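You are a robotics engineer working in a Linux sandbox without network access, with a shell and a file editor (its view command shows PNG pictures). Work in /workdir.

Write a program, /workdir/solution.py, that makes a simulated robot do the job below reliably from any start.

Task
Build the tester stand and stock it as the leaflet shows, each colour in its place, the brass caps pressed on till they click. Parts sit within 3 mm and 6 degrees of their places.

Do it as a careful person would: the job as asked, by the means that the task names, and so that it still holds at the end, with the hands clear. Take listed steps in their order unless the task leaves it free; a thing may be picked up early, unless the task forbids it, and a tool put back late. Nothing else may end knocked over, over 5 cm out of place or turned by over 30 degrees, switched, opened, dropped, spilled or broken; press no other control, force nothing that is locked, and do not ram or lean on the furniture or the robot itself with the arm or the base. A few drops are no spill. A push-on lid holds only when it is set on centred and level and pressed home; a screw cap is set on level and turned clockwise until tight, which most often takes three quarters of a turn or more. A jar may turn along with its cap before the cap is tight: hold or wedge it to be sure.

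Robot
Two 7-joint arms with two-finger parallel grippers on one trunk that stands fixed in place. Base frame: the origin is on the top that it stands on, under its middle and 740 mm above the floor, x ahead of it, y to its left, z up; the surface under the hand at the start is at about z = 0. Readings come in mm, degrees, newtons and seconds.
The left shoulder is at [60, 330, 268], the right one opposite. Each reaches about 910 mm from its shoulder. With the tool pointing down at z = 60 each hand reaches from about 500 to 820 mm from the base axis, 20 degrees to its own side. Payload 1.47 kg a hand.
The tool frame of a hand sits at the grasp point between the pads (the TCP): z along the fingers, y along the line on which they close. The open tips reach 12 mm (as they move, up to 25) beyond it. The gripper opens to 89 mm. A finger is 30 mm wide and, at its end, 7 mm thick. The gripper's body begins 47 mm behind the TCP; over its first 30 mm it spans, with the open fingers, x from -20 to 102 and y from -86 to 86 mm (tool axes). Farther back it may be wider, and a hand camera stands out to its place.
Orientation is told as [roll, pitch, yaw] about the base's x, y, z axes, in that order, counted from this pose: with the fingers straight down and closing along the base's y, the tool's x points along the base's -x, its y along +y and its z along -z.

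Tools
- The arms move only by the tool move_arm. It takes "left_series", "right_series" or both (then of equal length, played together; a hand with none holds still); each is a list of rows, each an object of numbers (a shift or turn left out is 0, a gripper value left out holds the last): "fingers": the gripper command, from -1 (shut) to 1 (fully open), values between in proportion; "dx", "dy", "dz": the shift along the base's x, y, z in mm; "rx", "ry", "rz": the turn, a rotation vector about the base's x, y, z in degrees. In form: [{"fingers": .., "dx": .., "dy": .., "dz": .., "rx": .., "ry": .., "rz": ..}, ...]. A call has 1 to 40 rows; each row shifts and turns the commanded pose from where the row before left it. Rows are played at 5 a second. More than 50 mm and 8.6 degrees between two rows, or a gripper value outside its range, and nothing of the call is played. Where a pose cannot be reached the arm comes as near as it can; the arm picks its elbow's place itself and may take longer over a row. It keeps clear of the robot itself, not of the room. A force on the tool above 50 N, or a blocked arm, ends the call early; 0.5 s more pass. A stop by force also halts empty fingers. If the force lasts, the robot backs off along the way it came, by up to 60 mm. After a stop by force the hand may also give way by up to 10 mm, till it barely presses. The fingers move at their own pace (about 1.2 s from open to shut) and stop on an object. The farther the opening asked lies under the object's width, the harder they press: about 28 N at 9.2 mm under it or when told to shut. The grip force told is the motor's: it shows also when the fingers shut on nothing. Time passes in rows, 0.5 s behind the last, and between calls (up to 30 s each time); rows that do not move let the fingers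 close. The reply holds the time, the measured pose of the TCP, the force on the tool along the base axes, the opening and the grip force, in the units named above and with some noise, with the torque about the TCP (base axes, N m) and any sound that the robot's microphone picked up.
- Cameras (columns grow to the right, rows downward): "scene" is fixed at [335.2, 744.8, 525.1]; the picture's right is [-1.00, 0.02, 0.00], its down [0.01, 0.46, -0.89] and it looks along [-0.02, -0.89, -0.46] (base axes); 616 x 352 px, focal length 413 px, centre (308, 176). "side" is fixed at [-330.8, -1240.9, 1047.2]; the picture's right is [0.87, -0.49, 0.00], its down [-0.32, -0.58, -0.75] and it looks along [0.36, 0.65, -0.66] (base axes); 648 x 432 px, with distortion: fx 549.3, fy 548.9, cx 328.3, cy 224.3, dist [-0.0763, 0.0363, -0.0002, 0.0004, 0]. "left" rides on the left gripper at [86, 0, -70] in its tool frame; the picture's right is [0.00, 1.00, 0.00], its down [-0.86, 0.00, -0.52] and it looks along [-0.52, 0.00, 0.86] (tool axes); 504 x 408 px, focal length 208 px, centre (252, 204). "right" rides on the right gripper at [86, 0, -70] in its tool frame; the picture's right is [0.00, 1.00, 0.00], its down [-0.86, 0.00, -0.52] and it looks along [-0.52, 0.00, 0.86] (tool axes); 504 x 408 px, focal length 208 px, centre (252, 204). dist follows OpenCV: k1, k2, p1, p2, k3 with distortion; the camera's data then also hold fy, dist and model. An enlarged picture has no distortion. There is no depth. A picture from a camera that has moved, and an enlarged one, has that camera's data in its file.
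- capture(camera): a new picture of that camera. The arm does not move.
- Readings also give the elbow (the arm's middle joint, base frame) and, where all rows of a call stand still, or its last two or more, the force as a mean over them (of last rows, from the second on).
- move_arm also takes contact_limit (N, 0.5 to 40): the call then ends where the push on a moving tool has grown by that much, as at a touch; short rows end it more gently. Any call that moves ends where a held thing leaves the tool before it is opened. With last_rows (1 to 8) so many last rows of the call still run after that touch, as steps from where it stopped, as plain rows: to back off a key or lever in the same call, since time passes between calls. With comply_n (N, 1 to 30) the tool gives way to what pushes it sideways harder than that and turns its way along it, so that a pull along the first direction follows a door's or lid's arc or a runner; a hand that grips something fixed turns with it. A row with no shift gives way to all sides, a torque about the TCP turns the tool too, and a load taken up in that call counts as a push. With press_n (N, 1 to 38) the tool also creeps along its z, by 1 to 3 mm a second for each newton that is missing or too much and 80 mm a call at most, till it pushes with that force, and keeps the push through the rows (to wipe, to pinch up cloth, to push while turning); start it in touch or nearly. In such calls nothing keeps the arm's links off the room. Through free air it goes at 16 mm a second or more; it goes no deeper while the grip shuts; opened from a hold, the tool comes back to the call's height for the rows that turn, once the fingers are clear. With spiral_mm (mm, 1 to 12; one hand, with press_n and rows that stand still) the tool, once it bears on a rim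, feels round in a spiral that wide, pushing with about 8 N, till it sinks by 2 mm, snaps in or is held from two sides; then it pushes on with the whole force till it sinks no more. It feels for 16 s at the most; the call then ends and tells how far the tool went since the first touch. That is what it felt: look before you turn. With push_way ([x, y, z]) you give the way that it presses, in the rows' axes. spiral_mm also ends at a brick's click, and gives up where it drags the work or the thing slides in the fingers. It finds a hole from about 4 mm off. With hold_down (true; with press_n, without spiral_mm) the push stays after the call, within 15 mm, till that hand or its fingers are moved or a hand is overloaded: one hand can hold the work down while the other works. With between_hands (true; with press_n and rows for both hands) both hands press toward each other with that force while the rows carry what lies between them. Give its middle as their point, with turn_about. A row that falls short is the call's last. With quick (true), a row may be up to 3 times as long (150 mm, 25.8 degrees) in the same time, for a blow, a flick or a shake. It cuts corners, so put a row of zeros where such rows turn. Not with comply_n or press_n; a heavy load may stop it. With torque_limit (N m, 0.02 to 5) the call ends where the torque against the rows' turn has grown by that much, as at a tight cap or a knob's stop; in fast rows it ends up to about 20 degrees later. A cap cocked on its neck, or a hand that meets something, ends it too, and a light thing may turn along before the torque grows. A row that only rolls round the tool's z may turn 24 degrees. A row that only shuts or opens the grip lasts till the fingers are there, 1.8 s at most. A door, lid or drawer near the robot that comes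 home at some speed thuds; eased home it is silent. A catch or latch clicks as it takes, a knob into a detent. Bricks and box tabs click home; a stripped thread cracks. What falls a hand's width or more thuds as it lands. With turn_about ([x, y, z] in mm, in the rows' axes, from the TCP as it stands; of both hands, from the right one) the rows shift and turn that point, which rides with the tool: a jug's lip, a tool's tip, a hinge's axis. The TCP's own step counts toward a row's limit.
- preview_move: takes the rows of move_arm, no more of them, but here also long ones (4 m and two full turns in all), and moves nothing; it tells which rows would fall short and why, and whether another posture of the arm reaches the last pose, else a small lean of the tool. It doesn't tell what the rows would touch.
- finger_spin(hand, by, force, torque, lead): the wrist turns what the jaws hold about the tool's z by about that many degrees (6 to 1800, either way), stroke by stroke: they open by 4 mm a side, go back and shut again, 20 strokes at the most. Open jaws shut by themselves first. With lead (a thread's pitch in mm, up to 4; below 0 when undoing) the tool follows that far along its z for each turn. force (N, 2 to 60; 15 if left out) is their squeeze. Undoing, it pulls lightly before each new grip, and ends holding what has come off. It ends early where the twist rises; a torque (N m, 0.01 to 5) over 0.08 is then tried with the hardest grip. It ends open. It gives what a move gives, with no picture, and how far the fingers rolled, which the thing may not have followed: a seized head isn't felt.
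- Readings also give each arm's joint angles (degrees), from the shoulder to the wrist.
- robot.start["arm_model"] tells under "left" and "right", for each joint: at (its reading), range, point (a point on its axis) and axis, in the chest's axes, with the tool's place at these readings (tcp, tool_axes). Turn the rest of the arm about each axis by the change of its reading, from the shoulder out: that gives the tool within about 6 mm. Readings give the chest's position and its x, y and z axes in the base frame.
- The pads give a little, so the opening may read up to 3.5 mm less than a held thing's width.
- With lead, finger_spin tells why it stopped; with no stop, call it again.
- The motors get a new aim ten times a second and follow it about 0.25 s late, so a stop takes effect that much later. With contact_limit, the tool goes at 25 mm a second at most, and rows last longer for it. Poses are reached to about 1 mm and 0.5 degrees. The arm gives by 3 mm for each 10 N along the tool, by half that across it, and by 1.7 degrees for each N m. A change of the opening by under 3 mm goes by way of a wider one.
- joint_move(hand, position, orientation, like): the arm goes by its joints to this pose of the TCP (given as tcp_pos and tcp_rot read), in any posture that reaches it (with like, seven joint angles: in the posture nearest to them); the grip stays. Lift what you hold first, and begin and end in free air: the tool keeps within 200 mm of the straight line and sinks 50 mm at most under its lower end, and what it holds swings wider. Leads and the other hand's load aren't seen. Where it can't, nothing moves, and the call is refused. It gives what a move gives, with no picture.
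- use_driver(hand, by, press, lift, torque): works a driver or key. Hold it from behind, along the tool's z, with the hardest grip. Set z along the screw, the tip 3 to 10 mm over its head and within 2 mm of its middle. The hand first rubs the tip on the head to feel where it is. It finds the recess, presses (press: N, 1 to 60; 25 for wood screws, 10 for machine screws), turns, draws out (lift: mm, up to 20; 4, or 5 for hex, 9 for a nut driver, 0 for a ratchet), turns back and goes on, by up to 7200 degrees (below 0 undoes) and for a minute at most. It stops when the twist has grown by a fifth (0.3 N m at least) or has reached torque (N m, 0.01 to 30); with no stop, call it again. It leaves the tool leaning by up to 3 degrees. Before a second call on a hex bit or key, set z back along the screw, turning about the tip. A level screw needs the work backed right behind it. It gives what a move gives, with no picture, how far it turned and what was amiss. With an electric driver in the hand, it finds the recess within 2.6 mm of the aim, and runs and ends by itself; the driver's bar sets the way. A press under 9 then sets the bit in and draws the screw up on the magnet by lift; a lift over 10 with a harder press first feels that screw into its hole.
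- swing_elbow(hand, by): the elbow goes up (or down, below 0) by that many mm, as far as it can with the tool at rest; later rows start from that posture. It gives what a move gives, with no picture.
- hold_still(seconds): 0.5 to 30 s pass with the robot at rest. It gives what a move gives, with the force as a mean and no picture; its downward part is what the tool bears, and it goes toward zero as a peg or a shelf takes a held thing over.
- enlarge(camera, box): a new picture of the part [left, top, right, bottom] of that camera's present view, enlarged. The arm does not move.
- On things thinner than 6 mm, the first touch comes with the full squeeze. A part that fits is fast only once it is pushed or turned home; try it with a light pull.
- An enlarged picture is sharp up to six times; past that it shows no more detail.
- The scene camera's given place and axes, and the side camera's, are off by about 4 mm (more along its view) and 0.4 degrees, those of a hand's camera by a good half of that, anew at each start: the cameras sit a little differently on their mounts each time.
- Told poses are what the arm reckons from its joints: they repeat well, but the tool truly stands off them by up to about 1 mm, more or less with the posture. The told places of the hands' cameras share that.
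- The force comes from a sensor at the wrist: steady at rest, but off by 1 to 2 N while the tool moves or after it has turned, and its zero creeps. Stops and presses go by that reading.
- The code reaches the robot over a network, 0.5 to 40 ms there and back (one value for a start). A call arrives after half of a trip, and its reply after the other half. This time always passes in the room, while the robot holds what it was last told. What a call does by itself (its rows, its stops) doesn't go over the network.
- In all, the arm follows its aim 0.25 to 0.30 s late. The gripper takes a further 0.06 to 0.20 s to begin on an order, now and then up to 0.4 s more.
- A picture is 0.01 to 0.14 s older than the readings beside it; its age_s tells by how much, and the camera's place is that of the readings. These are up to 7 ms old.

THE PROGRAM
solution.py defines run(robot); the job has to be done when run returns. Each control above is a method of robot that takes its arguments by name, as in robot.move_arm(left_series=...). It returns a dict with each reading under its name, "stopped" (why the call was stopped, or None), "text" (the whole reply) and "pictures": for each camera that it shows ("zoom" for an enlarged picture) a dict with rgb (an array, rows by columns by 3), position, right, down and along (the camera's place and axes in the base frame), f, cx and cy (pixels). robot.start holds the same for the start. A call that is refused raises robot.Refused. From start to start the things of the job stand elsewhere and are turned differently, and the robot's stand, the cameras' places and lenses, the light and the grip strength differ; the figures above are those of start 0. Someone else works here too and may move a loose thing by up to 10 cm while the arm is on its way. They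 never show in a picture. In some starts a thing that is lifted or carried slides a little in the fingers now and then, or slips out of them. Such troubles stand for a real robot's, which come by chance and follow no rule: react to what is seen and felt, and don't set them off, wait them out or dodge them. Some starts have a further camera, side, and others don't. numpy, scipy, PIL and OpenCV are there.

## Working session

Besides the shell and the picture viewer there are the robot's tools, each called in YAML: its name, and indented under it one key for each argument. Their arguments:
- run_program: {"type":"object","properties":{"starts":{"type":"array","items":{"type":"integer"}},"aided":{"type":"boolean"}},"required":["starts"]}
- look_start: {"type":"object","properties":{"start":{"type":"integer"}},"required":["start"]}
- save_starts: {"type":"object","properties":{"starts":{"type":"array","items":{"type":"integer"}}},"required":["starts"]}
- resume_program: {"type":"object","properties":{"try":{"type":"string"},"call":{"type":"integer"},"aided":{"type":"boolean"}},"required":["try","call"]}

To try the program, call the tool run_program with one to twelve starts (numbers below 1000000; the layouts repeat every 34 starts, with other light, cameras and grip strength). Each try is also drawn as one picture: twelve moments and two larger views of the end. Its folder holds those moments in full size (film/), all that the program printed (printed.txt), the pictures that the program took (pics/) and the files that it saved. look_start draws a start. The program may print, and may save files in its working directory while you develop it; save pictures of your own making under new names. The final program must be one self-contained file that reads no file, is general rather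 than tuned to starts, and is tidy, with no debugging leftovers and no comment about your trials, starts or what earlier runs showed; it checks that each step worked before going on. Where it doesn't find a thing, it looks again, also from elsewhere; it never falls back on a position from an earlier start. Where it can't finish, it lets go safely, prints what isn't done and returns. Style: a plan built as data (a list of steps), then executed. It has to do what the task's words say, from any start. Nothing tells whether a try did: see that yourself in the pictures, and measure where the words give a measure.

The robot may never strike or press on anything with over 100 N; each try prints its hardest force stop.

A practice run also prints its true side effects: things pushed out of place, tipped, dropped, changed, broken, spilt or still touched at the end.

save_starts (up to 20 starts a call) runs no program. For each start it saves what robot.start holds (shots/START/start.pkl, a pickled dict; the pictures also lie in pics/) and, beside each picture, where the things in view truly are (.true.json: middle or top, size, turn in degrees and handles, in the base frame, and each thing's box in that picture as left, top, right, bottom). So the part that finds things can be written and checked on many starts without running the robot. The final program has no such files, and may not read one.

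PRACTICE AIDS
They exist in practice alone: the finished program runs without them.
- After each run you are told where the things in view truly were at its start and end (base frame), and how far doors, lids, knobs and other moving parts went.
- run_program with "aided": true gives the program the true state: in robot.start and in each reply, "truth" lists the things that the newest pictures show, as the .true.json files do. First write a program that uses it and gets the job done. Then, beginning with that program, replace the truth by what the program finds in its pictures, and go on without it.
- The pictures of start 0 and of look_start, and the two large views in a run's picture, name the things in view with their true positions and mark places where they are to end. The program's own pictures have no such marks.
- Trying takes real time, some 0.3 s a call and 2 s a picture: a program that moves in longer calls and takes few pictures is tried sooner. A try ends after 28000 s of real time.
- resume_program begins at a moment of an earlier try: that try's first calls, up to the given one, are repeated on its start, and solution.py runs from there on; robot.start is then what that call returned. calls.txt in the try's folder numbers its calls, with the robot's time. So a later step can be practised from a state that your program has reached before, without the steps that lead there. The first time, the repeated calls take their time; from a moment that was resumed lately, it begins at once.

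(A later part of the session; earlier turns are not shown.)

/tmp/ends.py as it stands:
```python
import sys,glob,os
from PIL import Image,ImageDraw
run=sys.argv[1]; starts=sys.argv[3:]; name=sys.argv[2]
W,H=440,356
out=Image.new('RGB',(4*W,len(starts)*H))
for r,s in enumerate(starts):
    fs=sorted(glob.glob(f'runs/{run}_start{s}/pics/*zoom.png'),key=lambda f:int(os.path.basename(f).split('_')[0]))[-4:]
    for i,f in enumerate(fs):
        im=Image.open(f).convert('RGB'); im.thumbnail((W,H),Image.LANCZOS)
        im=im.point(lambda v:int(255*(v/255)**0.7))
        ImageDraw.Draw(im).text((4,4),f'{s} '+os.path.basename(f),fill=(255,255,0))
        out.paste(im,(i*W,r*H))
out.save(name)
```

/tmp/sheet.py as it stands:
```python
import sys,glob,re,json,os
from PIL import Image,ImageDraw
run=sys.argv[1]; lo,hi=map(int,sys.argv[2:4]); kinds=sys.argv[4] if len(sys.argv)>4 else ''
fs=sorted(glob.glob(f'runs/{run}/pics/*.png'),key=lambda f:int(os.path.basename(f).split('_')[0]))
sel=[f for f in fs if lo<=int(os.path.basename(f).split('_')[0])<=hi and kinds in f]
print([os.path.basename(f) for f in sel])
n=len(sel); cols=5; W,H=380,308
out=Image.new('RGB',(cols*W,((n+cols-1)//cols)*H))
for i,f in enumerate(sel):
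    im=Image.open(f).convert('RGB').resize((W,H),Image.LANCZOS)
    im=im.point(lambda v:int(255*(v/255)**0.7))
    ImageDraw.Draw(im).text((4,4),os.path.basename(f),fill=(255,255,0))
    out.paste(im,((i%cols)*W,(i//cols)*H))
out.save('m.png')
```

run_program:
  starts: [188,190,191,192,193,194,195,196,197,199,200,201]
  aided: false

```text
start 188: the program ran to its end; ended at 926 s after 583 calls; force stops 0; side effects: none; picture: runs/040_start188/film.png
truly, at the start (base frame, mm): tester stand base middle [282.0, -124.0, 13.0], turned -84.0 degrees; shelf cheek middle [240.0, -395.0, 49.0], turned -90.0 degrees; forked post middle [460.0, -395.0, 120.0], turned -90.0 degrees; shelf cheek middle [325.0, -395.0, 49.0], turned -90.0 degrees; forked post middle [460.0, -340.0, 120.0], turned -90.0 degrees; bottle shelf middle [349.0, -598.0, 16.0], turned 25.0 degrees; header sign middle [345.0, -450.0, 35.0], turned 0.0 degrees; purple serum tester middle [488.0, -152.0, 48.0], turned 77.0 degrees; purple cream tester middle [401.0, 147.0, 29.0], turned 92.0 degrees; purple name plate middle [335.0, -337.0, 26.0], turned -90.0 degrees; pink serum tester middle [374.0, 243.0, 57.0], turned -56.0 degrees; pink cream tester middle [137.0, -72.0, 20.0], turned -6.0 degrees; pink name plate middle [225.0, -337.0, 26.0], turned -90.0 degrees; green serum tester middle [370.0, 83.0, 57.0], turned 167.0 degrees; green cream tester middle [439.0, -38.0, 20.0], turned 51.0 degrees; green name plate middle [390.0, -337.0, 26.0], turned -90.0 degrees
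truly, at the end (base frame, mm): tester stand base middle [282.0, -124.0, 13.0], turned -84.0 degrees; shelf cheek middle [322.0, -252.0, 50.0], turned -84.0 degrees; forked post middle [341.0, -7.0, 121.0], turned 97.0 degrees; shelf cheek middle [295.0, 10.0, 50.0], turned -84.0 degrees; forked post middle [363.0, -226.0, 121.0], turned 96.0 degrees; bottle shelf middle [309.0, -120.0, 80.0], turned -84.0 degrees; header sign middle [352.0, -117.0, 192.0], turned -84.0 degrees; purple serum tester middle [300.0, -28.0, 123.0], turned 77.0 degrees; purple cream tester middle [242.0, -35.0, 30.0], turned -179.0 degrees; purple name plate middle [201.0, -38.0, 27.0], turned 96.0 degrees; pink serum tester middle [306.0, -90.0, 123.0], turned 58.0 degrees; pink cream tester middle [247.0, -96.0, 30.0], turned -167.0 degrees; pink name plate middle [207.0, -101.0, 27.0], turned 96.0 degrees; green serum tester middle [313.0, -151.0, 123.0], turned -113.0 degrees; green cream tester middle [254.0, -158.0, 30.0], turned -111.0 degrees; green name plate middle [214.0, -162.0, 27.0], turned -84.0 degrees
The stand is built and stocked.

start 190: the program ran to its end; ended at 1111 s after 667 calls; force stops 0; side effects: none; picture: runs/040_start190/film.png
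truly, at the start (base frame, mm): tester stand base middle [280.0, -120.0, 13.0], turned -90.0 degrees; shelf cheek middle [240.0, -395.0, 49.0], turned -90.0 degrees; forked post middle [460.0, -395.0, 120.0], turned -90.0 degrees; shelf cheek middle [325.0, -395.0, 49.0], turned -90.0 degrees; forked post middle [460.0, -340.0, 120.0], turned -90.0 degrees; bottle shelf middle [345.0, -513.0, 19.0], turned 0.0 degrees; header sign middle [345.0, -450.0, 35.0], turned 0.0 degrees; purple serum tester middle [346.0, 189.0, 57.0], turned -146.0 degrees; purple cream tester middle [439.0, 309.0, 25.0], turned 5.0 degrees; purple name plate middle [335.0, -337.0, 26.0], turned -90.0 degrees; pink serum tester middle [414.0, -1.0, 48.0], turned -138.0 degrees; pink cream tester middle [114.0, 206.0, 20.0], turned 88.0 degrees; pink name plate middle [225.0, -337.0, 26.0], turned -90.0 degrees; green serum tester middle [542.0, -134.0, 48.0], turned -113.0 degrees; green cream tester middle [434.0, 220.0, 29.0], turned 152.0 degrees; green name plate middle [390.0, -337.0, 26.0], turned -90.0 degrees
truly, at the end (base frame, mm): tester stand base middle [280.0, -120.0, 13.0], turned -90.0 degrees; shelf cheek middle [306.0, -252.0, 50.0], turned 90.0 degrees; forked post middle [350.0, -10.0, 121.0], turned 90.0 degrees; shelf cheek middle [306.0, 12.0, 50.0], turned -90.0 degrees; forked post middle [350.0, -229.0, 121.0], turned -91.0 degrees; bottle shelf middle [307.0, -119.0, 80.0], turned -90.0 degrees; header sign middle [350.0, -120.0, 192.0], turned 90.0 degrees; purple serum tester middle [307.0, -26.0, 123.0], turned 173.0 degrees; purple cream tester middle [248.0, -27.0, 30.0], turned -81.0 degrees; purple name plate middle [208.0, -27.0, 27.0], turned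 90.0 degrees; pink serum tester middle [307.0, -88.0, 123.0], turned -22.0 degrees; pink cream tester middle [249.0, -89.0, 30.0], turned 27.0 degrees; pink name plate middle [208.0, -88.0, 27.0], turned 90.0 degrees; green serum tester middle [307.0, -151.0, 123.0], turned 140.0 degrees; green cream tester middle [249.0, -151.0, 30.0], turned -82.0 degrees; green name plate middle [208.0, -150.0, 27.0], turned -90.0 degrees
purple cream jar at -93 mm: the purple cream jar slipped out of the fingers
forked post at +110 mm: the forked post slipped out of the fingers
brass cap at +110 mm: the brass cap slipped out of the fingers
The stand is built and stocked.

start 191: the program ran to its end; ended at 847 s after 529 calls; force stops 0; side effects: none; picture: runs/040_start191/film.png
truly, at the start (base frame, mm): tester stand base middle [223.0, -27.0, 13.0], turned -175.0 degrees; shelf cheek middle [256.0, -293.0, 49.0], turned -91.0 degrees; forked post middle [476.0, -298.0, 120.0], turned -91.0 degrees; shelf cheek middle [341.0, -295.0, 49.0], turned -91.0 degrees; forked post middle [478.0, -243.0, 120.0], turned -91.0 degrees; bottle shelf middle [500.0, -411.0, 19.0], turned -179.0 degrees; header sign middle [360.0, -350.0, 35.0], turned -1.0 degrees; purple serum tester middle [444.0, -68.0, 48.0], turned 6.0 degrees; purple cream tester middle [276.0, 171.0, 29.0], turned 177.0 degrees; purple name plate middle [353.0, -237.0, 26.0], turned -91.0 degrees; pink serum tester middle [155.0, 254.0, 48.0], turned -25.0 degrees; pink cream tester middle [335.0, 177.0, 29.0], turned 88.0 degrees; pink name plate middle [243.0, -234.0, 26.0], turned -91.0 degrees; green serum tester middle [247.0, 480.0, 48.0], turned 22.0 degrees; green cream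 tester middle [249.0, 367.0, 29.0], turned -98.0 degrees; green name plate middle [408.0, -239.0, 26.0], turned -91.0 degrees
truly, at the end (base frame, mm): tester stand base middle [223.0, -27.0, 13.0], turned -175.0 degrees; shelf cheek middle [357.0, -42.0, 50.0], turned 5.0 degrees; forked post middle [339.0, -87.0, 121.0], turned 5.0 degrees; shelf cheek middle [94.0, -63.0, 50.0], turned -175.0 degrees; forked post middle [120.0, -106.0, 121.0], turned -175.0 degrees; bottle shelf middle [226.0, -52.0, 80.0], turned 5.0 degrees; header sign middle [231.0, -96.0, 192.0], turned 5.0 degrees; purple serum tester middle [319.0, -45.0, 123.0], turned 128.0 degrees; purple cream tester middle [314.0, 12.0, 30.0], turned -95.0 degrees; purple name plate middle [311.0, 53.0, 27.0], turned -175.0 degrees; pink serum tester middle [258.0, -50.0, 123.0], turned -81.0 degrees; pink cream tester middle [252.0, 8.0, 30.0], turned 167.0 degrees; pink name plate middle [249.0, 48.0, 27.0], turned 4.0 degrees; green serum tester middle [196.0, -55.0, 123.0], turned 17.0 degrees; green cream tester middle [191.0, 3.0, 30.0], turned -51.0 degrees; green name plate middle [186.0, 43.0, 27.0], turned -175.0 degrees
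The stand is built and stocked.

start 192: the program ran to its end; ended at 1550 s after 583 calls; force stops 0; side effects: tester citrus serum broken; picture: runs/040_start192/film.png
truly, at the start (base frame, mm): tester stand base middle [256.0, -117.0, 13.0], turned -169.0 degrees; shelf cheek middle [240.0, -395.0, 49.0], turned -90.0 degrees; forked post middle [460.0, -395.0, 120.0], turned -90.0 degrees; shelf cheek middle [325.0, -395.0, 49.0], turned -90.0 degrees; forked post middle [460.0, -340.0, 120.0], turned -90.0 degrees; bottle shelf middle [361.0, -553.0, 18.0], turned 11.0 degrees; header sign middle [345.0, -450.0, 35.0], turned 0.0 degrees; purple serum tester middle [401.0, 342.0, 48.0], turned -6.0 degrees; purple cream tester middle [282.0, 359.0, 20.0], turned -100.0 degrees; purple name plate middle [335.0, -337.0, 26.0], turned -90.0 degrees; pink serum tester middle [435.0, 99.0, 57.0], turned 33.0 degrees; pink cream tester middle [160.0, 52.0, 20.0], turned -117.0 degrees; pink name plate middle [225.0, -337.0, 26.0], turned -90.0 degrees; green serum tester middle [537.0, -203.0, 48.0], turned -80.0 degrees; green cream tester middle [207.0, 208.0, 29.0], turned 59.0 degrees; green name plate middle [390.0, -337.0, 26.0], turned -90.0 degrees
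truly, at the end (base frame, mm): tester stand base middle [256.0, -117.0, 13.0], turned -169.0 degrees; shelf cheek middle [132.0, -168.0, 50.0], turned 11.0 degrees; forked post middle [460.0, -395.0, 120.0], turned -90.0 degrees; shelf cheek middle [391.0, -118.0, 50.0], turned 11.0 degrees; forked post middle [460.0, -340.0, 120.0], turned -90.0 degrees; bottle shelf middle [262.0, -142.0, 80.0], turned -169.0 degrees; header sign middle [345.0, -450.0, 35.0], turned 0.0 degrees; purple serum tester middle [354.0, -126.0, 123.0], turned 176.0 degrees; purple cream tester middle [282.0, 359.0, 20.0], turned -100.0 degrees; purple name plate middle [335.0, -337.0, 26.0], turned -90.0 degrees; pink serum tester middle [293.0, -137.0, 123.0], turned 45.0 degrees; pink cream tester middle [160.0, 52.0, 20.0], turned -117.0 degrees; pink name plate middle [225.0, -337.0, 26.0], turned -90.0 degrees; green serum tester middle [231.0, -149.0, 123.0], turned 91.0 degrees; green cream tester middle [207.0, 208.0, 29.0], turned 59.0 degrees; green name plate middle [390.0, -337.0, 26.0], turned -90.0 degrees
yellow serum bottle at +93 mm: the yellow serum bottle slipped out of the fingers
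yellow serum bottle at +93 mm: the part or the base is not found
yellow serum bottle at +93 mm: the part or the base is not found
yellow serum bottle at +93 mm: the part or the base is not found
yellow serum bottle at +93 mm: the part or the base is not found
yellow serum bottle at +93 mm: the part or the base is not found
yellow serum bottle at +93 mm: the part or the base is not found
yellow serum bottle at +93 mm: the part or the base is not found
yellow serum bottle at +93 mm: the part or the base is not found
yellow serum bottle at +93 mm: the part or the base is not found
yellow serum bottle at +93 mm: the part or the base is not found
yellow serum bottle at +93 mm: the yellow serum bottle is not where it was
yellow serum bottle at +93 mm: the part or the base is not found
yellow serum bottle at +93 mm: the part or the base is not found
Not done: yellow serum bottle at +93 mm; purple cream jar at -93 mm; pink cream jar at -31 mm; green cream jar at +31 mm; yellow cream jar at +93 mm; purple name plate at -93 mm; pink name plate at -31 mm; green name plate at +31 mm; yellow name plate at +93 mm; forked post at -110 mm; forked post at +110 mm; header sign at +0 mm; brass cap at -110 mm; brass cap at +110 mm

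start 193: the program ran to its end; ended at 870 s after 547 calls; force stops 0; side effects: none; picture: runs/040_start193/film.png
truly, at the start (base frame, mm): tester stand base middle [273.0, -119.0, 13.0], turned -91.0 degrees; shelf cheek middle [241.0, -390.0, 49.0], turned -96.0 degrees; forked post middle [460.0, -412.0, 120.0], turned -96.0 degrees; shelf cheek middle [326.0, -398.0, 49.0], turned -96.0 degrees; forked post middle [465.0, -357.0, 120.0], turned -96.0 degrees; bottle shelf middle [399.0, -603.0, 16.0], turned -155.0 degrees; header sign middle [340.0, -455.0, 35.0], turned -6.0 degrees; purple serum tester middle [440.0, -58.0, 48.0], turned 35.0 degrees; purple cream tester middle [233.0, 338.0, 20.0], turned 128.0 degrees; purple name plate middle [341.0, -341.0, 26.0], turned -96.0 degrees; pink serum tester middle [390.0, 150.0, 57.0], turned -60.0 degrees; pink cream tester middle [603.0, -85.0, 20.0], turned -5.0 degrees; pink name plate middle [232.0, -331.0, 26.0], turned -96.0 degrees; green serum tester middle [304.0, 241.0, 57.0], turned -154.0 degrees; green cream tester middle [218.0, 174.0, 29.0], turned 20.0 degrees; green name plate middle [396.0, -347.0, 26.0], turned -96.0 degrees
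truly, at the end (base frame, mm): tester stand base middle [274.0, -119.0, 13.0], turned -91.0 degrees; shelf cheek middle [297.0, -252.0, 50.0], turned -91.0 degrees; forked post middle [347.0, -11.0, 121.0], turned 89.0 degrees; shelf cheek middle [303.0, 12.0, 50.0], turned -91.0 degrees; forked post middle [341.0, -231.0, 121.0], turned 89.0 degrees; bottle shelf middle [300.0, -119.0, 80.0], turned 89.0 degrees; header sign middle [344.0, -120.0, 192.0], turned 89.0 degrees; purple serum tester middle [302.0, -26.0, 123.0], turned -8.0 degrees; purple cream tester middle [243.0, -25.0, 30.0], turned -42.0 degrees; purple name plate middle [204.0, -24.0, 27.0], turned -91.0 degrees; pink serum tester middle [301.0, -89.0, 123.0], turned 58.0 degrees; pink cream tester middle [243.0, -88.0, 30.0], turned -43.0 degrees; pink name plate middle [202.0, -86.0, 27.0], turned 88.0 degrees; green serum tester middle [300.0, -150.0, 123.0], turned 92.0 degrees; green cream tester middle [241.0, -150.0, 30.0], turned -154.0 degrees; green name plate middle [201.0, -148.0, 27.0], turned -91.0 degrees
The stand is built and stocked.

start 194: the program ran to its end; ended at 973 s after 596 calls; force stops 0; side effects: none; picture: runs/040_start194/film.png
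truly, at the start (base frame, mm): tester stand base middle [263.0, -213.0, 13.0], turned -88.0 degrees; shelf cheek middle [264.0, -501.0, 49.0], turned -89.0 degrees; forked post middle [483.0, -496.0, 120.0], turned -89.0 degrees; shelf cheek middle [348.0, -499.0, 49.0], turned -89.0 degrees; forked post middle [482.0, -441.0, 120.0], turned -89.0 degrees; bottle shelf middle [426.0, -678.0, 17.0], turned 152.0 degrees; header sign middle [370.0, -553.0, 35.0], turned 1.0 degrees; purple serum tester middle [152.0, 131.0, 48.0], turned -133.0 degrees; purple cream tester middle [331.0, 237.0, 20.0], turned -4.0 degrees; purple name plate middle [357.0, -441.0, 26.0], turned -89.0 degrees; pink serum tester middle [252.0, 47.0, 57.0], turned 70.0 degrees; pink cream tester middle [524.0, -174.0, 20.0], turned -67.0 degrees; pink name plate middle [247.0, -443.0, 26.0], turned -89.0 degrees; green serum tester middle [447.0, -138.0, 48.0], turned -23.0 degrees; green cream tester middle [321.0, 71.0, 29.0], turned 72.0 degrees; green name plate middle [412.0, -439.0, 26.0], turned -89.0 degrees
truly, at the end (base frame, mm): tester stand base middle [263.0, -213.0, 13.0], turned -88.0 degrees; shelf cheek middle [295.0, -344.0, 50.0], turned -88.0 degrees; forked post middle [337.0, -322.0, 121.0], turned -88.0 degrees; shelf cheek middle [285.0, -80.0, 50.0], turned -88.0 degrees; forked post middle [330.0, -100.0, 121.0], turned 92.0 degrees; bottle shelf middle [290.0, -211.0, 80.0], turned -88.0 degrees; header sign middle [333.0, -209.0, 192.0], turned 92.0 degrees; purple serum tester middle [288.0, -118.0, 123.0], turned 78.0 degrees; purple cream tester middle [228.0, -122.0, 30.0], turned -152.0 degrees; purple name plate middle [188.0, -122.0, 27.0],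 turned -88.0 degrees; pink serum tester middle [289.0, -181.0, 123.0], turned 75.0 degrees; pink cream tester middle [231.0, -183.0, 30.0], turned -75.0 degrees; pink name plate middle [190.0, -184.0, 27.0], turned -88.0 degrees; green serum tester middle [292.0, -242.0, 123.0], turned -133.0 degrees; green cream tester middle [233.0, -245.0, 30.0], turned 145.0 degrees; green name plate middle [193.0, -247.0, 27.0], turned -88.0 degrees
The stand is built and stocked.

start 195: the program ran to its end; ended at 943 s after 583 calls; force stops 0; side effects: none; picture: runs/040_start195/film.png
truly, at the start (base frame, mm): tester stand base middle [280.0, -20.0, 13.0], turned -90.0 degrees; shelf cheek middle [231.0, -289.0, 49.0], turned -95.0 degrees; forked post middle [451.0, -310.0, 120.0], turned -95.0 degrees; shelf cheek middle [316.0, -297.0, 49.0], turned -95.0 degrees; forked post middle [456.0, -255.0, 120.0], turned -95.0 degrees; bottle shelf middle [289.0, -479.0, 16.0], turned -26.0 degrees; header sign middle [331.0, -354.0, 35.0], turned -5.0 degrees; purple serum tester middle [230.0, 242.0, 57.0], turned 170.0 degrees; purple cream tester middle [82.0, 167.0, 20.0], turned -15.0 degrees; purple name plate middle [331.0, -240.0, 26.0], turned -95.0 degrees; pink serum tester middle [221.0, 371.0, 57.0], turned -85.0 degrees; pink cream tester middle [449.0, -7.0, 20.0], turned 56.0 degrees; pink name plate middle [222.0, -230.0, 26.0], turned -95.0 degrees; green serum tester middle [128.0, 261.0, 48.0], turned -98.0 degrees; green cream tester middle [285.0, 470.0, 20.0], turned 96.0 degrees; green name plate middle [386.0, -245.0, 26.0], turned -95.0 degrees
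truly, at the end (base frame, mm): tester stand base middle [280.0, -20.0, 13.0], turned -90.0 degrees; shelf cheek middle [306.0, -152.0, 50.0], turned -90.0 degrees; forked post middle [350.0, -130.0, 121.0], turned 91.0 degrees; shelf cheek middle [306.0, 112.0, 50.0], turned 90.0 degrees; forked post middle [350.0, 90.0, 121.0], turned -90.0 degrees; bottle shelf middle [306.0, -20.0, 80.0], turned 90.0 degrees; header sign middle [351.0, -20.0, 192.0], turned 90.0 degrees; purple serum tester middle [307.0, 73.0, 123.0], turned 175.0 degrees; purple cream tester middle [248.0, 73.0, 30.0], turned -110.0 degrees; purple name plate middle [208.0, 73.0, 27.0], turned -90.0 degrees; pink serum tester middle [307.0, 11.0, 123.0], turned -64.0 degrees; pink cream tester middle [247.0, 11.0, 30.0], turned -128.0 degrees; pink name plate middle [208.0, 11.0, 27.0], turned 90.0 degrees; green serum tester middle [307.0, -51.0, 123.0], turned -106.0 degrees; green cream tester middle [248.0, -51.0, 30.0], turned -65.0 degrees; green name plate middle [208.0, -51.0, 27.0], turned -90.0 degrees
pink serum bottle at -31 mm: the pink serum bottle slipped out of the fingers
The stand is built and stocked.

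start 196: the program ran to its end; ended at 1095 s after 696 calls; force stops 0; side effects: none; picture: runs/040_start196/film.png
truly, at the start (base frame, mm): tester stand base middle [280.0, -220.0, 13.0], turned -90.0 degrees; shelf cheek middle [246.0, -500.0, 49.0], turned -89.0 degrees; forked post middle [466.0, -494.0, 120.0], turned -89.0 degrees; shelf cheek middle [331.0, -498.0, 49.0], turned -89.0 degrees; forked post middle [465.0, -439.0, 120.0], turned -89.0 degrees; bottle shelf middle [348.0, -644.0, 19.0], turned -175.0 degrees; header sign middle [352.0, -552.0, 35.0], turned 1.0 degrees; purple serum tester middle [428.0, -137.0, 48.0], turned 52.0 degrees; purple cream tester middle [127.0, 157.0, 20.0], turned -46.0 degrees; purple name plate middle [340.0, -439.0, 26.0], turned -89.0 degrees; pink serum tester middle [267.0, 267.0, 48.0], turned 174.0 degrees; pink cream tester middle [255.0, 105.0, 29.0], turned 55.0 degrees; pink name plate middle [230.0, -442.0, 26.0], turned -89.0 degrees; green serum tester middle [79.0, 47.0, 48.0], turned -174.0 degrees; green cream tester middle [433.0, 152.0, 29.0], turned -165.0 degrees; green name plate middle [395.0, -438.0, 26.0], turned -89.0 degrees
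truly, at the end (base frame, mm): tester stand base middle [280.0, -220.0, 13.0], turned -90.0 degrees; shelf cheek middle [306.0, -352.0, 50.0], turned -90.0 degrees; forked post middle [350.0, -332.0, 121.0], turned -90.0 degrees; shelf cheek middle [306.0, -88.0, 50.0], turned 90.0 degrees; forked post middle [350.0, -110.0, 121.0], turned -90.0 degrees; bottle shelf middle [307.0, -220.0, 80.0], turned -90.0 degrees; header sign middle [350.0, -221.0, 192.0], turned -90.0 degrees; purple serum tester middle [307.0, -127.0, 123.0], turned 63.0 degrees; purple cream tester middle [248.0, -127.0, 30.0], turned 144.0 degrees; purple name plate middle [208.0, -127.0, 27.0], turned -90.0 degrees; pink serum tester middle [306.0, -189.0, 123.0], turned 25.0 degrees; pink cream tester middle [249.0, -190.0, 30.0], turned -123.0 degrees; pink name plate middle [208.0, -189.0, 27.0], turned -90.0 degrees; green serum tester middle [307.0, -251.0, 123.0], turned 77.0 degrees; green cream tester middle [248.0, -251.0, 30.0], turned -86.0 degrees; green name plate middle [208.0, -251.0, 27.0], turned -90.0 degrees
green cream jar at +31 mm: the green cream jar slipped out of the fingers
brass cap at +110 mm: the brass cap does not go in
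The stand is built and stocked.

start 197: the program ran to its end; ended at 880 s after 573 calls; force stops 0; side effects: none; picture: runs/040_start197/film.png
truly, at the start (base frame, mm): tester stand base middle [263.0, -186.0, 13.0], turned 180.0 degrees; shelf cheek middle [240.0, -395.0, 49.0], turned -90.0 degrees; forked post middle [460.0, -395.0, 120.0], turned -90.0 degrees; shelf cheek middle [325.0, -395.0, 49.0], turned -90.0 degrees; forked post middle [460.0, -340.0, 120.0], turned -90.0 degrees; bottle shelf middle [272.0, -645.0, 10.0], turned 162.0 degrees; header sign middle [345.0, -450.0, 35.0], turned 0.0 degrees; purple serum tester middle [475.0, -88.0, 48.0], turned -57.0 degrees; purple cream tester middle [234.0, 224.0, 29.0], turned -134.0 degrees; purple name plate middle [335.0, -337.0, 26.0], turned -90.0 degrees; pink serum tester middle [125.0, 255.0, 48.0], turned -21.0 degrees; pink cream tester middle [86.0, 100.0, 20.0], turned -41.0 degrees; pink name plate middle [225.0, -337.0, 26.0], turned -90.0 degrees; green serum tester middle [208.0, 72.0, 57.0], turned 100.0 degrees; green cream tester middle [363.0, 173.0, 29.0], turned 2.0 degrees; green name plate middle [390.0, -337.0, 26.0], turned -90.0 degrees
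truly, at the end (base frame, mm): tester stand base middle [263.0, -186.0, 13.0], turned 180.0 degrees; shelf cheek middle [131.0, -211.0, 50.0], turned 0.0 degrees; forked post middle [372.0, -258.0, 121.0], turned -1.0 degrees; shelf cheek middle [395.0, -214.0, 50.0], turned 179.0 degrees; forked post middle [152.0, -256.0, 121.0], turned -1.0 degrees; bottle shelf middle [263.0, -213.0, 80.0], turned 179.0 degrees; header sign middle [263.0, -257.0, 192.0], turned -1.0 degrees; purple serum tester middle [356.0, -214.0, 123.0], turned -6.0 degrees; purple cream tester middle [357.0, -155.0, 30.0], turned 118.0 degrees; purple name plate middle [357.0, -115.0, 27.0], turned -1.0 degrees; pink serum tester middle [294.0, -213.0, 123.0], turned 87.0 degrees; pink cream tester middle [295.0, -155.0, 30.0], turned 36.0 degrees; pink name plate middle [295.0, -114.0, 27.0], turned 0.0 degrees; green serum tester middle [232.0, -213.0, 123.0], turned -151.0 degrees; green cream tester middle [232.0, -154.0, 30.0], turned 134.0 degrees; green name plate middle [233.0, -114.0, 27.0], turned 179.0 degrees
The stand is built and stocked.

start 199: the program ran to its end; ended at 890 s after 548 calls; force stops 0; side effects: none; picture: runs/040_start199/film.png
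truly, at the start (base frame, mm): tester stand base middle [258.0, -100.0, 13.0], turned 173.0 degrees; shelf cheek middle [242.0, -389.0, 49.0], turned -94.0 degrees; forked post middle [461.0, -405.0, 120.0], turned -94.0 degrees; shelf cheek middle [326.0, -395.0, 49.0], turned -94.0 degrees; forked post middle [465.0, -351.0, 120.0], turned -94.0 degrees; bottle shelf middle [193.0, -566.0, 10.0], turned -23.0 degrees; header sign middle [342.0, -452.0, 35.0], turned -4.0 degrees; purple serum tester middle [483.0, -67.0, 48.0], turned -107.0 degrees; purple cream tester middle [405.0, 385.0, 20.0], turned -9.0 degrees; purple name plate middle [341.0, -338.0, 26.0], turned -94.0 degrees; pink serum tester middle [375.0, 269.0, 57.0], turned 110.0 degrees; pink cream tester middle [285.0, 44.0, 24.0], turned -180.0 degrees; pink name plate middle [231.0, -330.0, 26.0], turned -94.0 degrees; green serum tester middle [534.0, -139.0, 48.0], turned -67.0 degrees; green cream tester middle [130.0, 213.0, 20.0], turned 81.0 degrees; green name plate middle [395.0, -342.0, 26.0], turned -94.0 degrees
truly, at the end (base frame, mm): tester stand base middle [258.0, -100.0, 13.0], turned 173.0 degrees; shelf cheek middle [124.0, -108.0, 50.0], turned -7.0 degrees; forked post middle [140.0, -154.0, 121.0], turned -7.0 degrees; shelf cheek middle [386.0, -142.0, 50.0], turned 173.0 degrees; forked post middle [358.0, -183.0, 121.0], turned 172.0 degrees; bottle shelf middle [256.0, -125.0, 80.0], turned -7.0 degrees; header sign middle [249.0, -168.0, 192.0], turned 173.0 degrees; purple serum tester middle [349.0, -136.0, 123.0], turned 124.0 degrees; purple cream tester middle [355.0, -80.0, 30.0], turned 16.0 degrees; purple name plate middle [359.0, -40.0, 27.0],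 turned 172.0 degrees; pink serum tester middle [287.0, -129.0, 123.0], turned -121.0 degrees; pink cream tester middle [293.0, -72.0, 30.0], turned -36.0 degrees; pink name plate middle [299.0, -32.0, 27.0], turned -7.0 degrees; green serum tester middle [226.0, -121.0, 123.0], turned -23.0 degrees; green cream tester middle [232.0, -64.0, 30.0], turned -177.0 degrees; green name plate middle [237.0, -24.0, 27.0], turned 173.0 degrees
pink cream jar at -31 mm: the pink cream jar is not where it was
The stand is built and stocked.

start 200: the program ran to its end; ended at 966 s after 579 calls; force stops 0; side effects: none; picture: runs/040_start200/film.png
truly, at the start (base frame, mm): tester stand base middle [251.0, -140.0, 13.0], turned -12.0 degrees; shelf cheek middle [260.0, -391.0, 49.0], turned -93.0 degrees; forked post middle [479.0, -404.0, 120.0], turned -93.0 degrees; shelf cheek middle [345.0, -396.0, 49.0], turned -93.0 degrees; forked post middle [483.0, -350.0, 120.0], turned -93.0 degrees; bottle shelf middle [415.0, -576.0, 17.0], turned -26.0 degrees; header sign middle [361.0, -452.0, 35.0], turned -3.0 degrees; purple serum tester middle [406.0, 15.0, 48.0], turned 19.0 degrees; purple cream tester middle [252.0, 371.0, 20.0], turned 55.0 degrees; purple name plate middle [358.0, -339.0, 26.0], turned -93.0 degrees; pink serum tester middle [249.0, 238.0, 57.0], turned 80.0 degrees; pink cream tester middle [101.0, 230.0, 20.0], turned 105.0 degrees; pink name plate middle [248.0, -332.0, 26.0], turned -93.0 degrees; green serum tester middle [372.0, 90.0, 57.0], turned -15.0 degrees; green cream tester middle [143.0, 52.0, 20.0], turned 177.0 degrees; green name plate middle [413.0, -342.0, 26.0], turned -93.0 degrees
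truly, at the end (base frame, mm): tester stand base middle [251.0, -140.0, 13.0], turned -12.0 degrees; shelf cheek middle [128.0, -86.0, 50.0], turned 167.0 degrees; forked post middle [374.0, -95.0, 121.0], turned 168.0 degrees; shelf cheek middle [386.0, -143.0, 50.0], turned -12.0 degrees; forked post middle [159.0, -48.0, 121.0], turned 168.0 degrees; bottle shelf middle [258.0, -114.0, 80.0], turned 167.0 degrees; header sign middle [266.0, -71.0, 192.0], turned -12.0 degrees; purple serum tester middle [167.0, -93.0, 123.0], turned -166.0 degrees; purple cream tester middle [154.0, -151.0, 30.0], turned 68.0 degrees; purple name plate middle [145.0, -190.0, 27.0], turned -13.0 degrees; pink serum tester middle [227.0, -107.0, 123.0], turned -34.0 degrees; pink cream tester middle [214.0, -164.0, 30.0], turned 89.0 degrees; pink name plate middle [206.0, -204.0, 27.0], turned 168.0 degrees; green serum tester middle [288.0, -121.0, 123.0], turned 166.0 degrees; green cream tester middle [274.0, -178.0, 30.0], turned 123.0 degrees; green name plate middle [266.0, -217.0, 27.0], turned -12.0 degrees
brass cap at +110 mm: the brass cap slipped out of the fingers
The stand is built and stocked.

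start 201: the program ran to its end; ended at 905 s after 583 calls; force stops 0; side effects: none; picture: runs/040_start201/film.png
truly, at the start (base frame, mm): tester stand base middle [271.0, 178.0, 13.0], turned -85.0 degrees; shelf cheek middle [241.0, -101.0, 49.0], turned -89.0 degrees; forked post middle [461.0, -97.0, 120.0], turned -89.0 degrees; shelf cheek middle [326.0, -99.0, 49.0], turned -89.0 degrees; forked post middle [460.0, -42.0, 120.0], turned -89.0 degrees; bottle shelf middle [420.0, -256.0, 18.0], turned -17.0 degrees; header sign middle [347.0, -154.0, 35.0], turned 1.0 degrees; purple serum tester middle [310.0, 396.0, 57.0], turned -110.0 degrees; purple cream tester middle [275.0, 579.0, 29.0], turned 5.0 degrees; purple name plate middle [335.0, -41.0, 26.0], turned -89.0 degrees; pink serum tester middle [113.0, 503.0, 48.0], turned 31.0 degrees; pink cream tester middle [364.0, 541.0, 29.0], turned 87.0 degrees; pink name plate middle [225.0, -43.0, 26.0], turned -89.0 degrees; green serum tester middle [423.0, 300.0, 48.0], turned 24.0 degrees; green cream tester middle [143.0, 596.0, 20.0], turned -65.0 degrees; green name plate middle [390.0, -40.0, 26.0], turned -89.0 degrees
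truly, at the end (base frame, mm): tester stand base middle [271.0, 178.0, 13.0], turned -85.0 degrees; shelf cheek middle [310.0, 49.0, 50.0], turned -85.0 degrees; forked post middle [351.0, 75.0, 121.0], turned -85.0 degrees; shelf cheek middle [285.0, 312.0, 50.0], turned -85.0 degrees; forked post middle [330.0, 295.0, 121.0], turned 96.0 degrees; bottle shelf middle [298.0, 181.0, 80.0], turned 95.0 degrees; header sign middle [341.0, 185.0, 192.0], turned -85.0 degrees; purple serum tester middle [290.0, 273.0, 123.0], turned -169.0 degrees; purple cream tester middle [231.0, 268.0, 30.0], turned -97.0 degrees; purple name plate middle [191.0, 264.0, 27.0], turned -84.0 degrees; pink serum tester middle [295.0, 211.0, 123.0], turned 48.0 degrees; pink cream tester middle [237.0, 206.0, 30.0], turned 0.0 degrees; pink name plate middle [197.0, 202.0, 27.0], turned -85.0 degrees; green serum tester middle [301.0, 150.0, 123.0], turned -2.0 degrees; green cream tester middle [242.0, 145.0, 30.0], turned 151.0 degrees; green name plate middle [202.0, 141.0, 27.0], turned -84.0 degrees
The stand is built and stocked.
```

```bash
cd /workdir; sed -n '185,260p' runs/040_start192/calls.txt | tr '\n' ';'; echo; ls runs/040_start192/pics/*.png | sed 's/.*\///' | sort -n | awk -F_ '$1>=195 && $1<=300' | tr '\n' ' '; python3 /tmp/sheet.py 040_start192 205 275
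```

```text
185 311.6 s move_arm;186 315.0 s joint_move;187 317.7 s joint_move;188 317.8 s capture;189 317.8 s enlarge;190 320.8 s move_arm;191 320.8 s capture;192 320.8 s enlarge;193 321.8 s move_arm;194 322.6 s move_arm;195 323.4 s move_arm;196 327.9 s move_arm;197 329.4 s move_arm;198 330.2 s joint_move;199 331.8 s move_arm;200 333.7 s move_arm;201 333.8 s capture;202 333.8 s enlarge;203 339.2 s joint_move;204 339.2 s capture;205 339.3 s enlarge;206 343.2 s move_arm;207 343.2 s enlarge;208 345.9 s move_arm;209 347.3 s move_arm;210 349.5 s move_arm;211 351.0 s move_arm;212 352.6 s move_arm;213 352.6 s capture;214 355.4 s joint_move;215 357.4 s joint_move;216 359.9 s joint_move;217 359.9 s capture;218 362.5 s joint_move;219 362.6 s capture;220 368.4 s joint_move;221 368.5 s capture;222 371.1 s joint_move;223 371.2 s capture;224 386.9 s joint_move;225 386.9 s enlarge;226 389.1 s joint_move;227 390.7 s joint_move;228 390.8 s enlarge;229 397.7 s joint_move;230 397.8 s enlarge;231 400.3 s joint_move;232 400.3 s enlarge;233 405.0 s joint_move;234 407.9 s joint_move;235 407.9 s enlarge;236 409.9 s joint_move;237 409.9 s enlarge;238 413.8 s joint_move;239 413.9 s enlarge;240 416.6 s joint_move;241 416.6 s enlarge;242 440.2 s joint_move;243 443.2 s joint_move;244 443.3 s enlarge;245 446.6 s joint_move;246 446.6 s enlarge;247 452.5 s joint_move;248 452.5 s enlarge;249 455.0 s joint_move;250 455.1 s enlarge;251 481.7 s move_arm;252 481.7 s capture;253 494.5 s joint_move;254 494.6 s capture;255 497.1 s joint_move;256 497.1 s capture;257 503.0 s joint_move;258 503.0 s capture;259 505.5 s joint_move;260 505.6 s capture;
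195_left.png 196_zoom.png 203_left.png 204_zoom.png 208_right.png 209_zoom.png 211_zoom.png 218_right.png 219_zoom.png 221_right.png 222_zoom.png 232_right.png 233_zoom.png 235_right.png 236_zoom.png 238_zoom.png 245_right.png 249_left.png 251_left.png 254_left.png 256_left.png 258_zoom.png 262_zoom.png 264_zoom.png 266_zoom.png 269_zoom.png 272_zoom.png 274_zoom.png 276_zoom.png 280_zoom.png 282_zoom.png 284_zoom.png 286_zoom.png 289_left.png 291_left.png 293_left.png 295_left.png 297_left.png ['208_right.png', '209_zoom.png', '211_zoom.png', '218_right.png', '219_zoom.png', '221_right.png', '222_zoom.png', '232_right.png', '233_zoom.png', '235_right.png', '236_zoom.png', '238_zoom.png', '245_right.png', '249_left.png', '251_left.png', '254_left.png', '256_left.png', '258_zoom.png', '262_zoom.png', '264_zoom.png', '266_zoom.png', '269_zoom.png', '272_zoom.png', '274_zoom.png']
```

View /workdir/m.png

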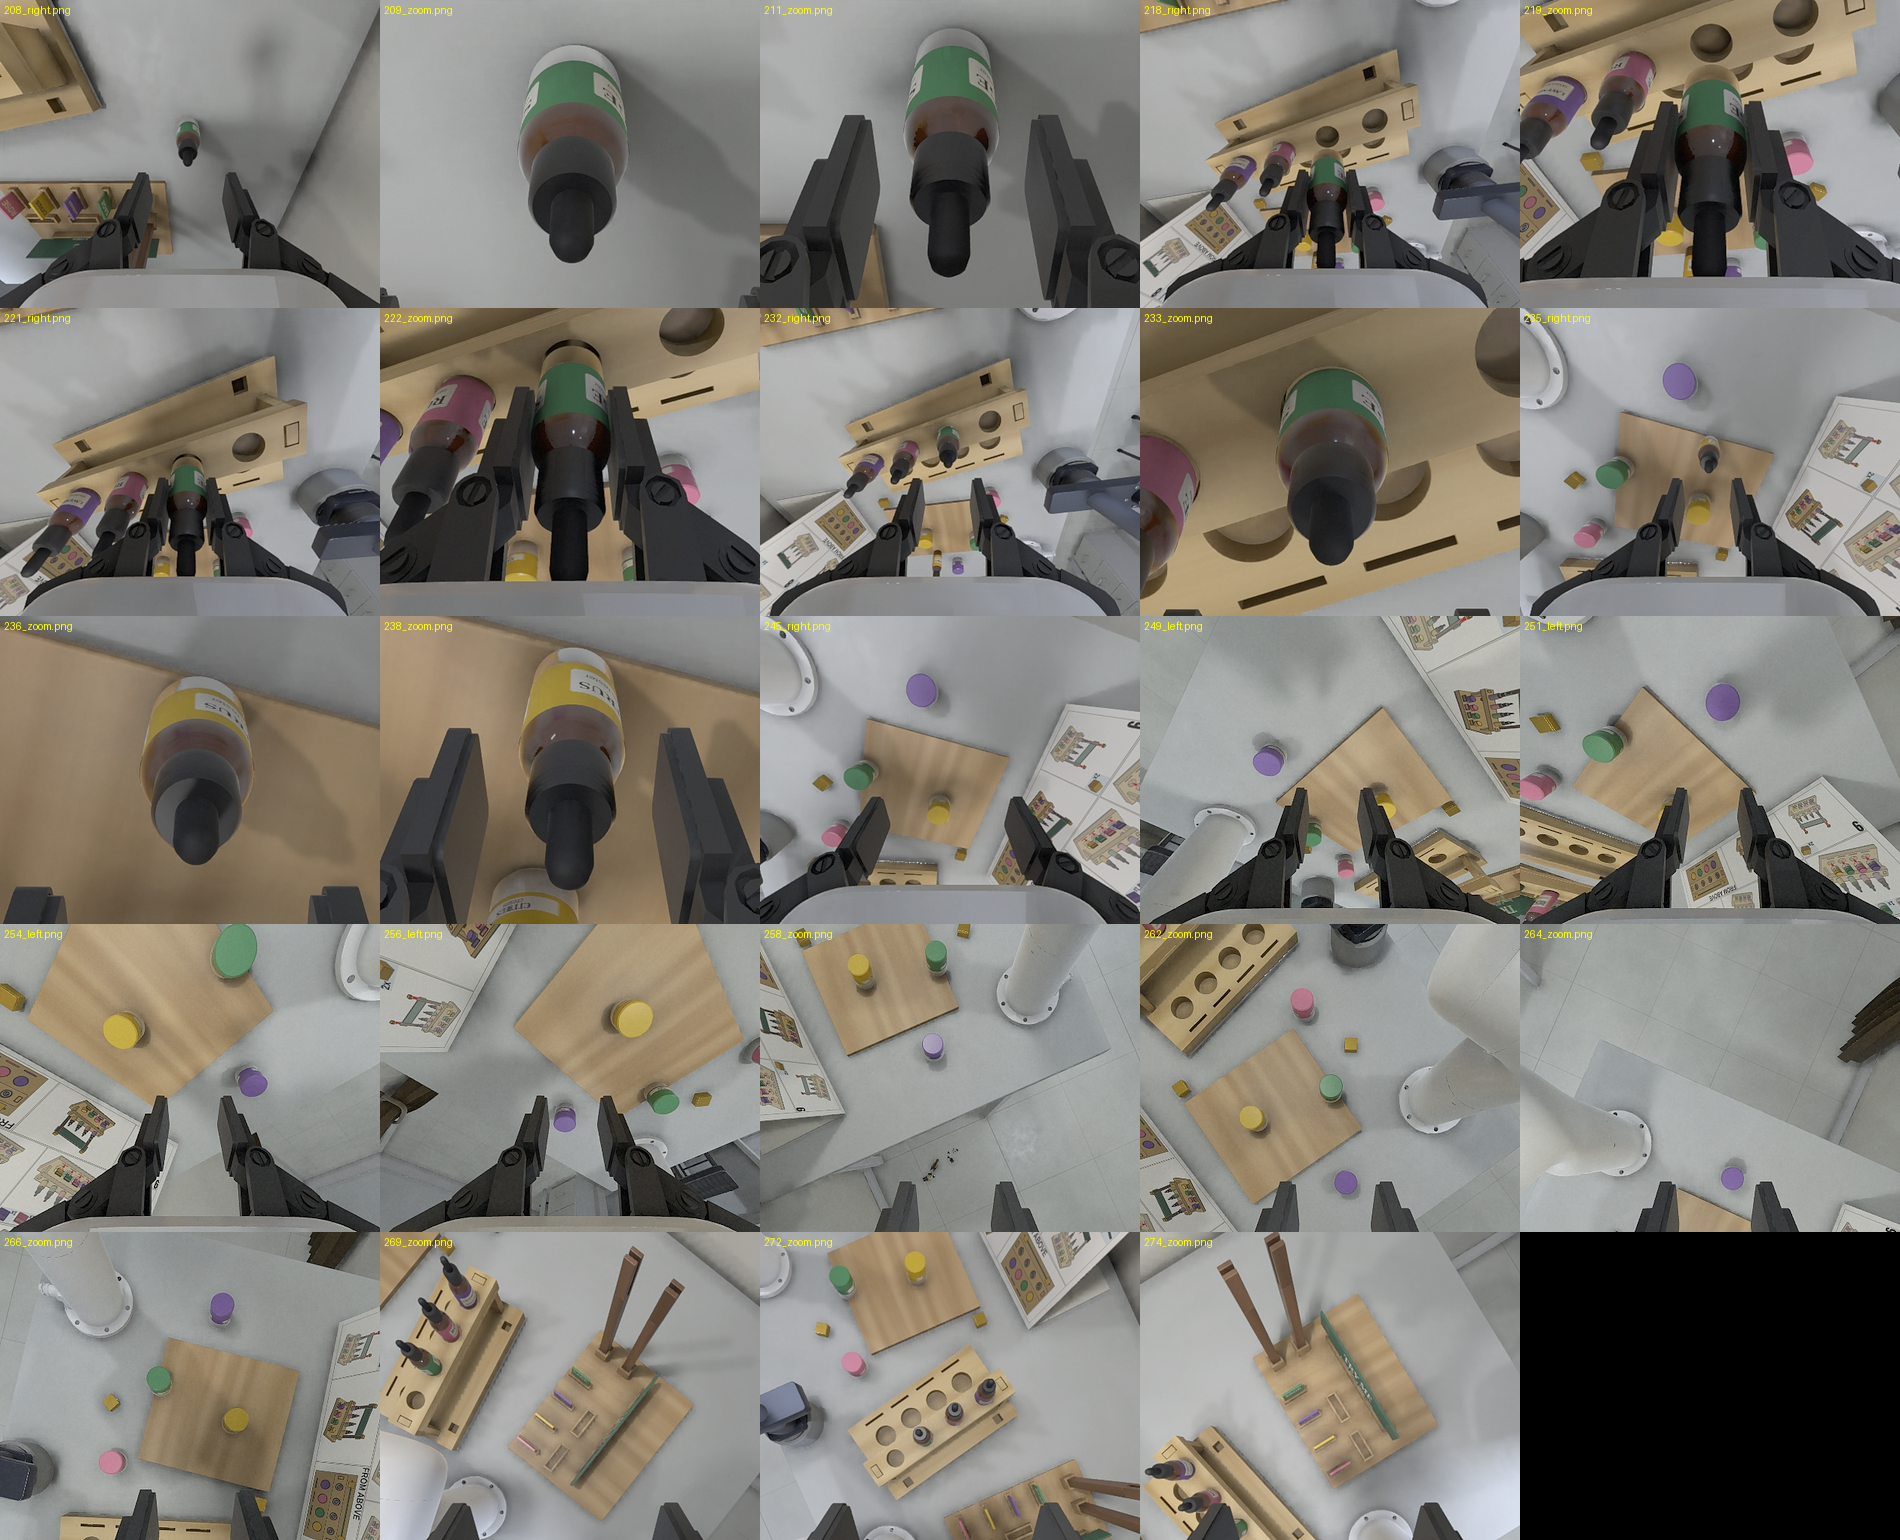

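View /workdir/runs/040_start192/film.png

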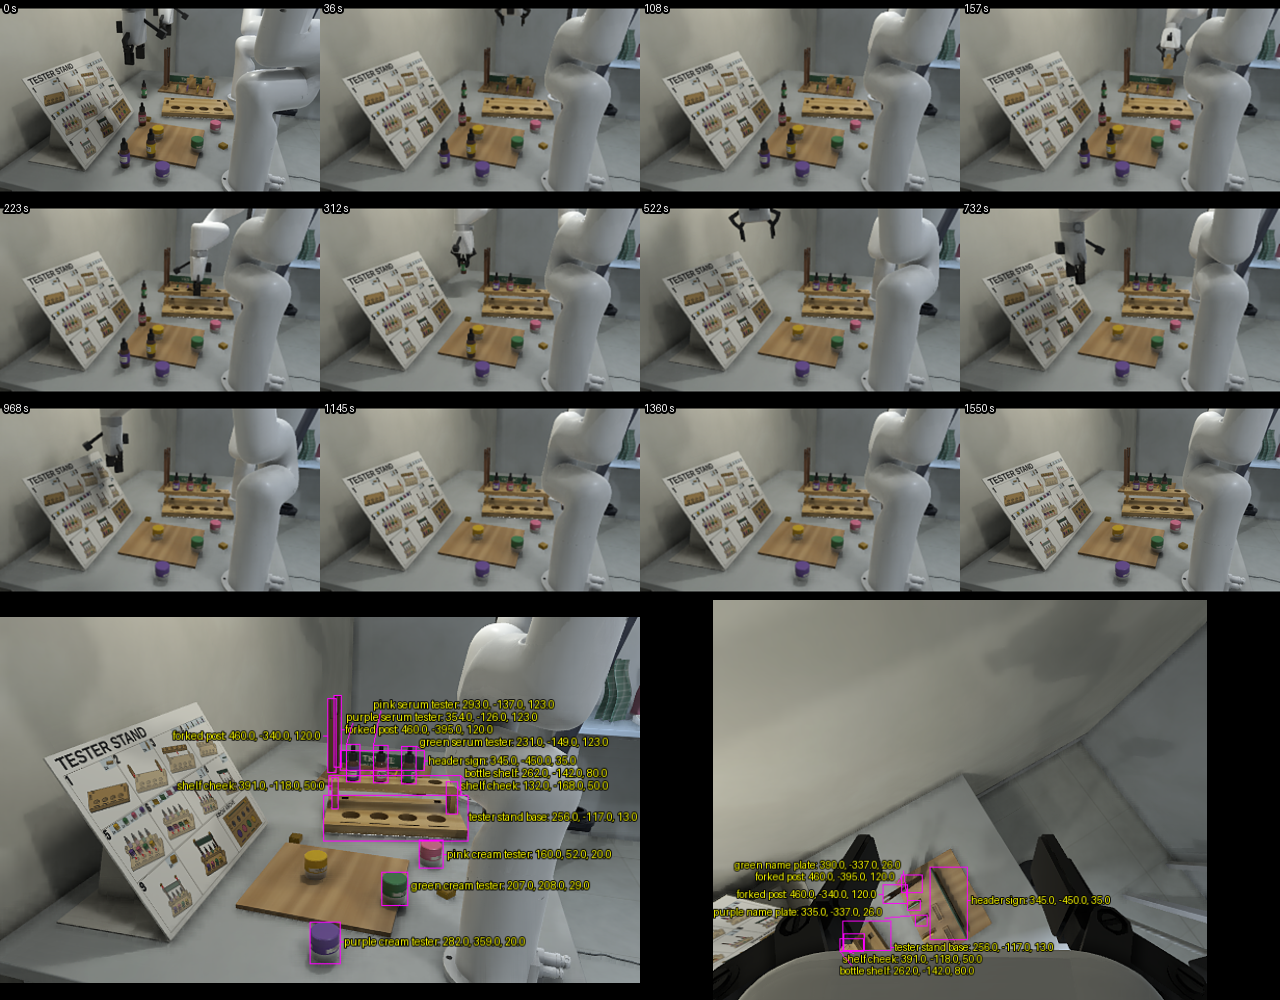

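```bash
cd /workdir && python3 /tmp/ends.py 040 e1.png 188 190 191 193; python3 /tmp/ends.py 040 e2.png 194 195 196 197; python3 /tmp/ends.py 040 e3.png 199 200 201; sed -n '575,696p' runs/040_start196/calls.txt | tr '\n' ';'; echo; python3 /tmp/sheet.py 040_start196 625 760 zoom
```

```text
575 934.1 s move_arm;576 935.5 s move_arm;577 936.9 s move_arm;578 937.6 s joint_move;579 937.7 s capture;580 937.7 s enlarge;581 939.5 s move_arm;582 940.9 s move_arm;583 940.9 s capture;584 940.9 s enlarge;585 942.9 s move_arm;586 942.9 s capture;587 942.9 s enlarge;588 946.9 s move_arm;589 948.2 s move_arm;590 949.0 s joint_move;591 949.0 s capture;592 949.1 s enlarge;593 951.5 s move_arm;594 952.9 s move_arm;595 952.9 s capture;596 952.9 s enlarge;597 955.0 s move_arm;598 955.0 s capture;599 955.0 s enlarge;600 958.1 s move_arm;601 959.1 s move_arm;602 960.9 s move_arm;603 961.9 s move_arm;604 964.0 s move_arm;605 965.0 s move_arm;606 966.7 s move_arm;607 967.6 s move_arm;608 969.8 s move_arm;609 970.8 s move_arm;610 972.6 s move_arm;611 973.6 s move_arm;612 975.2 s move_arm;613 976.2 s move_arm;614 978.2 s move_arm;615 979.2 s move_arm;616 981.4 s move_arm;617 982.4 s move_arm;618 984.3 s move_arm;619 985.3 s move_arm;620 989.1 s move_arm;621 990.5 s move_arm;622 991.8 s move_arm;623 993.2 s move_arm;624 994.0 s joint_move;625 994.0 s capture;626 994.1 s enlarge;627 996.3 s move_arm;628 997.7 s move_arm;629 997.7 s capture;630 997.7 s enlarge;631 1001.1 s move_arm;632 1001.1 s capture;633 1001.2 s enlarge;634 1005.0 s move_arm;635 1006.2 s move_arm;636 1007.0 s joint_move;637 1008.4 s move_arm;638 1009.8 s move_arm;639 1010.6 s joint_move;640 1010.6 s capture;641 1010.6 s enlarge;642 1012.6 s move_arm;643 1013.8 s move_arm;644 1014.8 s move_arm;645 1015.9 s joint_move;646 1017.1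 s joint_move;647 1017.1 s capture;648 1017.1 s enlarge;649 1022.9 s move_arm;650 1025.8 s move_arm;651 1027.0 s move_arm;652 1029.2 s move_arm;653 1029.2 s capture;654 1029.2 s enlarge;655 1031.2 s move_arm;656 1031.3 s capture;657 1033.1 s joint_move;658 1035.1 s joint_move;659 1037.9 s joint_move;660 1037.9 s enlarge;661 1041.3 s joint_move;662 1041.3 s enlarge;663 1047.3 s joint_move;664 1047.3 s enlarge;665 1049.9 s joint_move;666 1049.9 s enlarge;667 1054.7 s joint_move;668 1054.7 s enlarge;669 1059.4 s move_arm;670 1059.4 s enlarge;671 1061.9 s move_arm;672 1063.3 s move_arm;673 1065.5 s move_arm;674 1066.8 s joint_move;675 1067.8 s joint_move;676 1067.8 s capture;677 1067.9 s enlarge;678 1070.3 s move_arm;679 1070.3 s capture;680 1070.3 s enlarge;681 1074.5 s move_arm;682 1075.9 s move_arm;683 1076.7 s joint_move;684 1077.9 s move_arm;685 1079.5 s move_arm;686 1079.5 s capture;687 1079.5 s enlarge;688 1081.0 s joint_move;689 1081.1 s enlarge;690 1083.5 s joint_move;691 1083.5 s enlarge;692 1089.3 s joint_move;693 1089.3 s enlarge;694 1092.0 s joint_move;695 1092.0 s enlarge;696 1095.0 s joint_move;
['629_zoom.png', '633_zoom.png', '636_zoom.png', '641_zoom.png', '645_zoom.png', '649_zoom.png', '676_zoom.png', '680_zoom.png', '683_zoom.png', '692_zoom.png', '699_zoom.png', '705_zoom.png', '711_zoom.png', '713_zoom.png', '715_zoom.png', '717_zoom.png', '719_zoom.png', '722_zoom.png', '729_zoom.png', '732_zoom.png', '739_zoom.png', '741_zoom.png', '743_zoom.png', '745_zoom.png', '747_zoom.png']
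```

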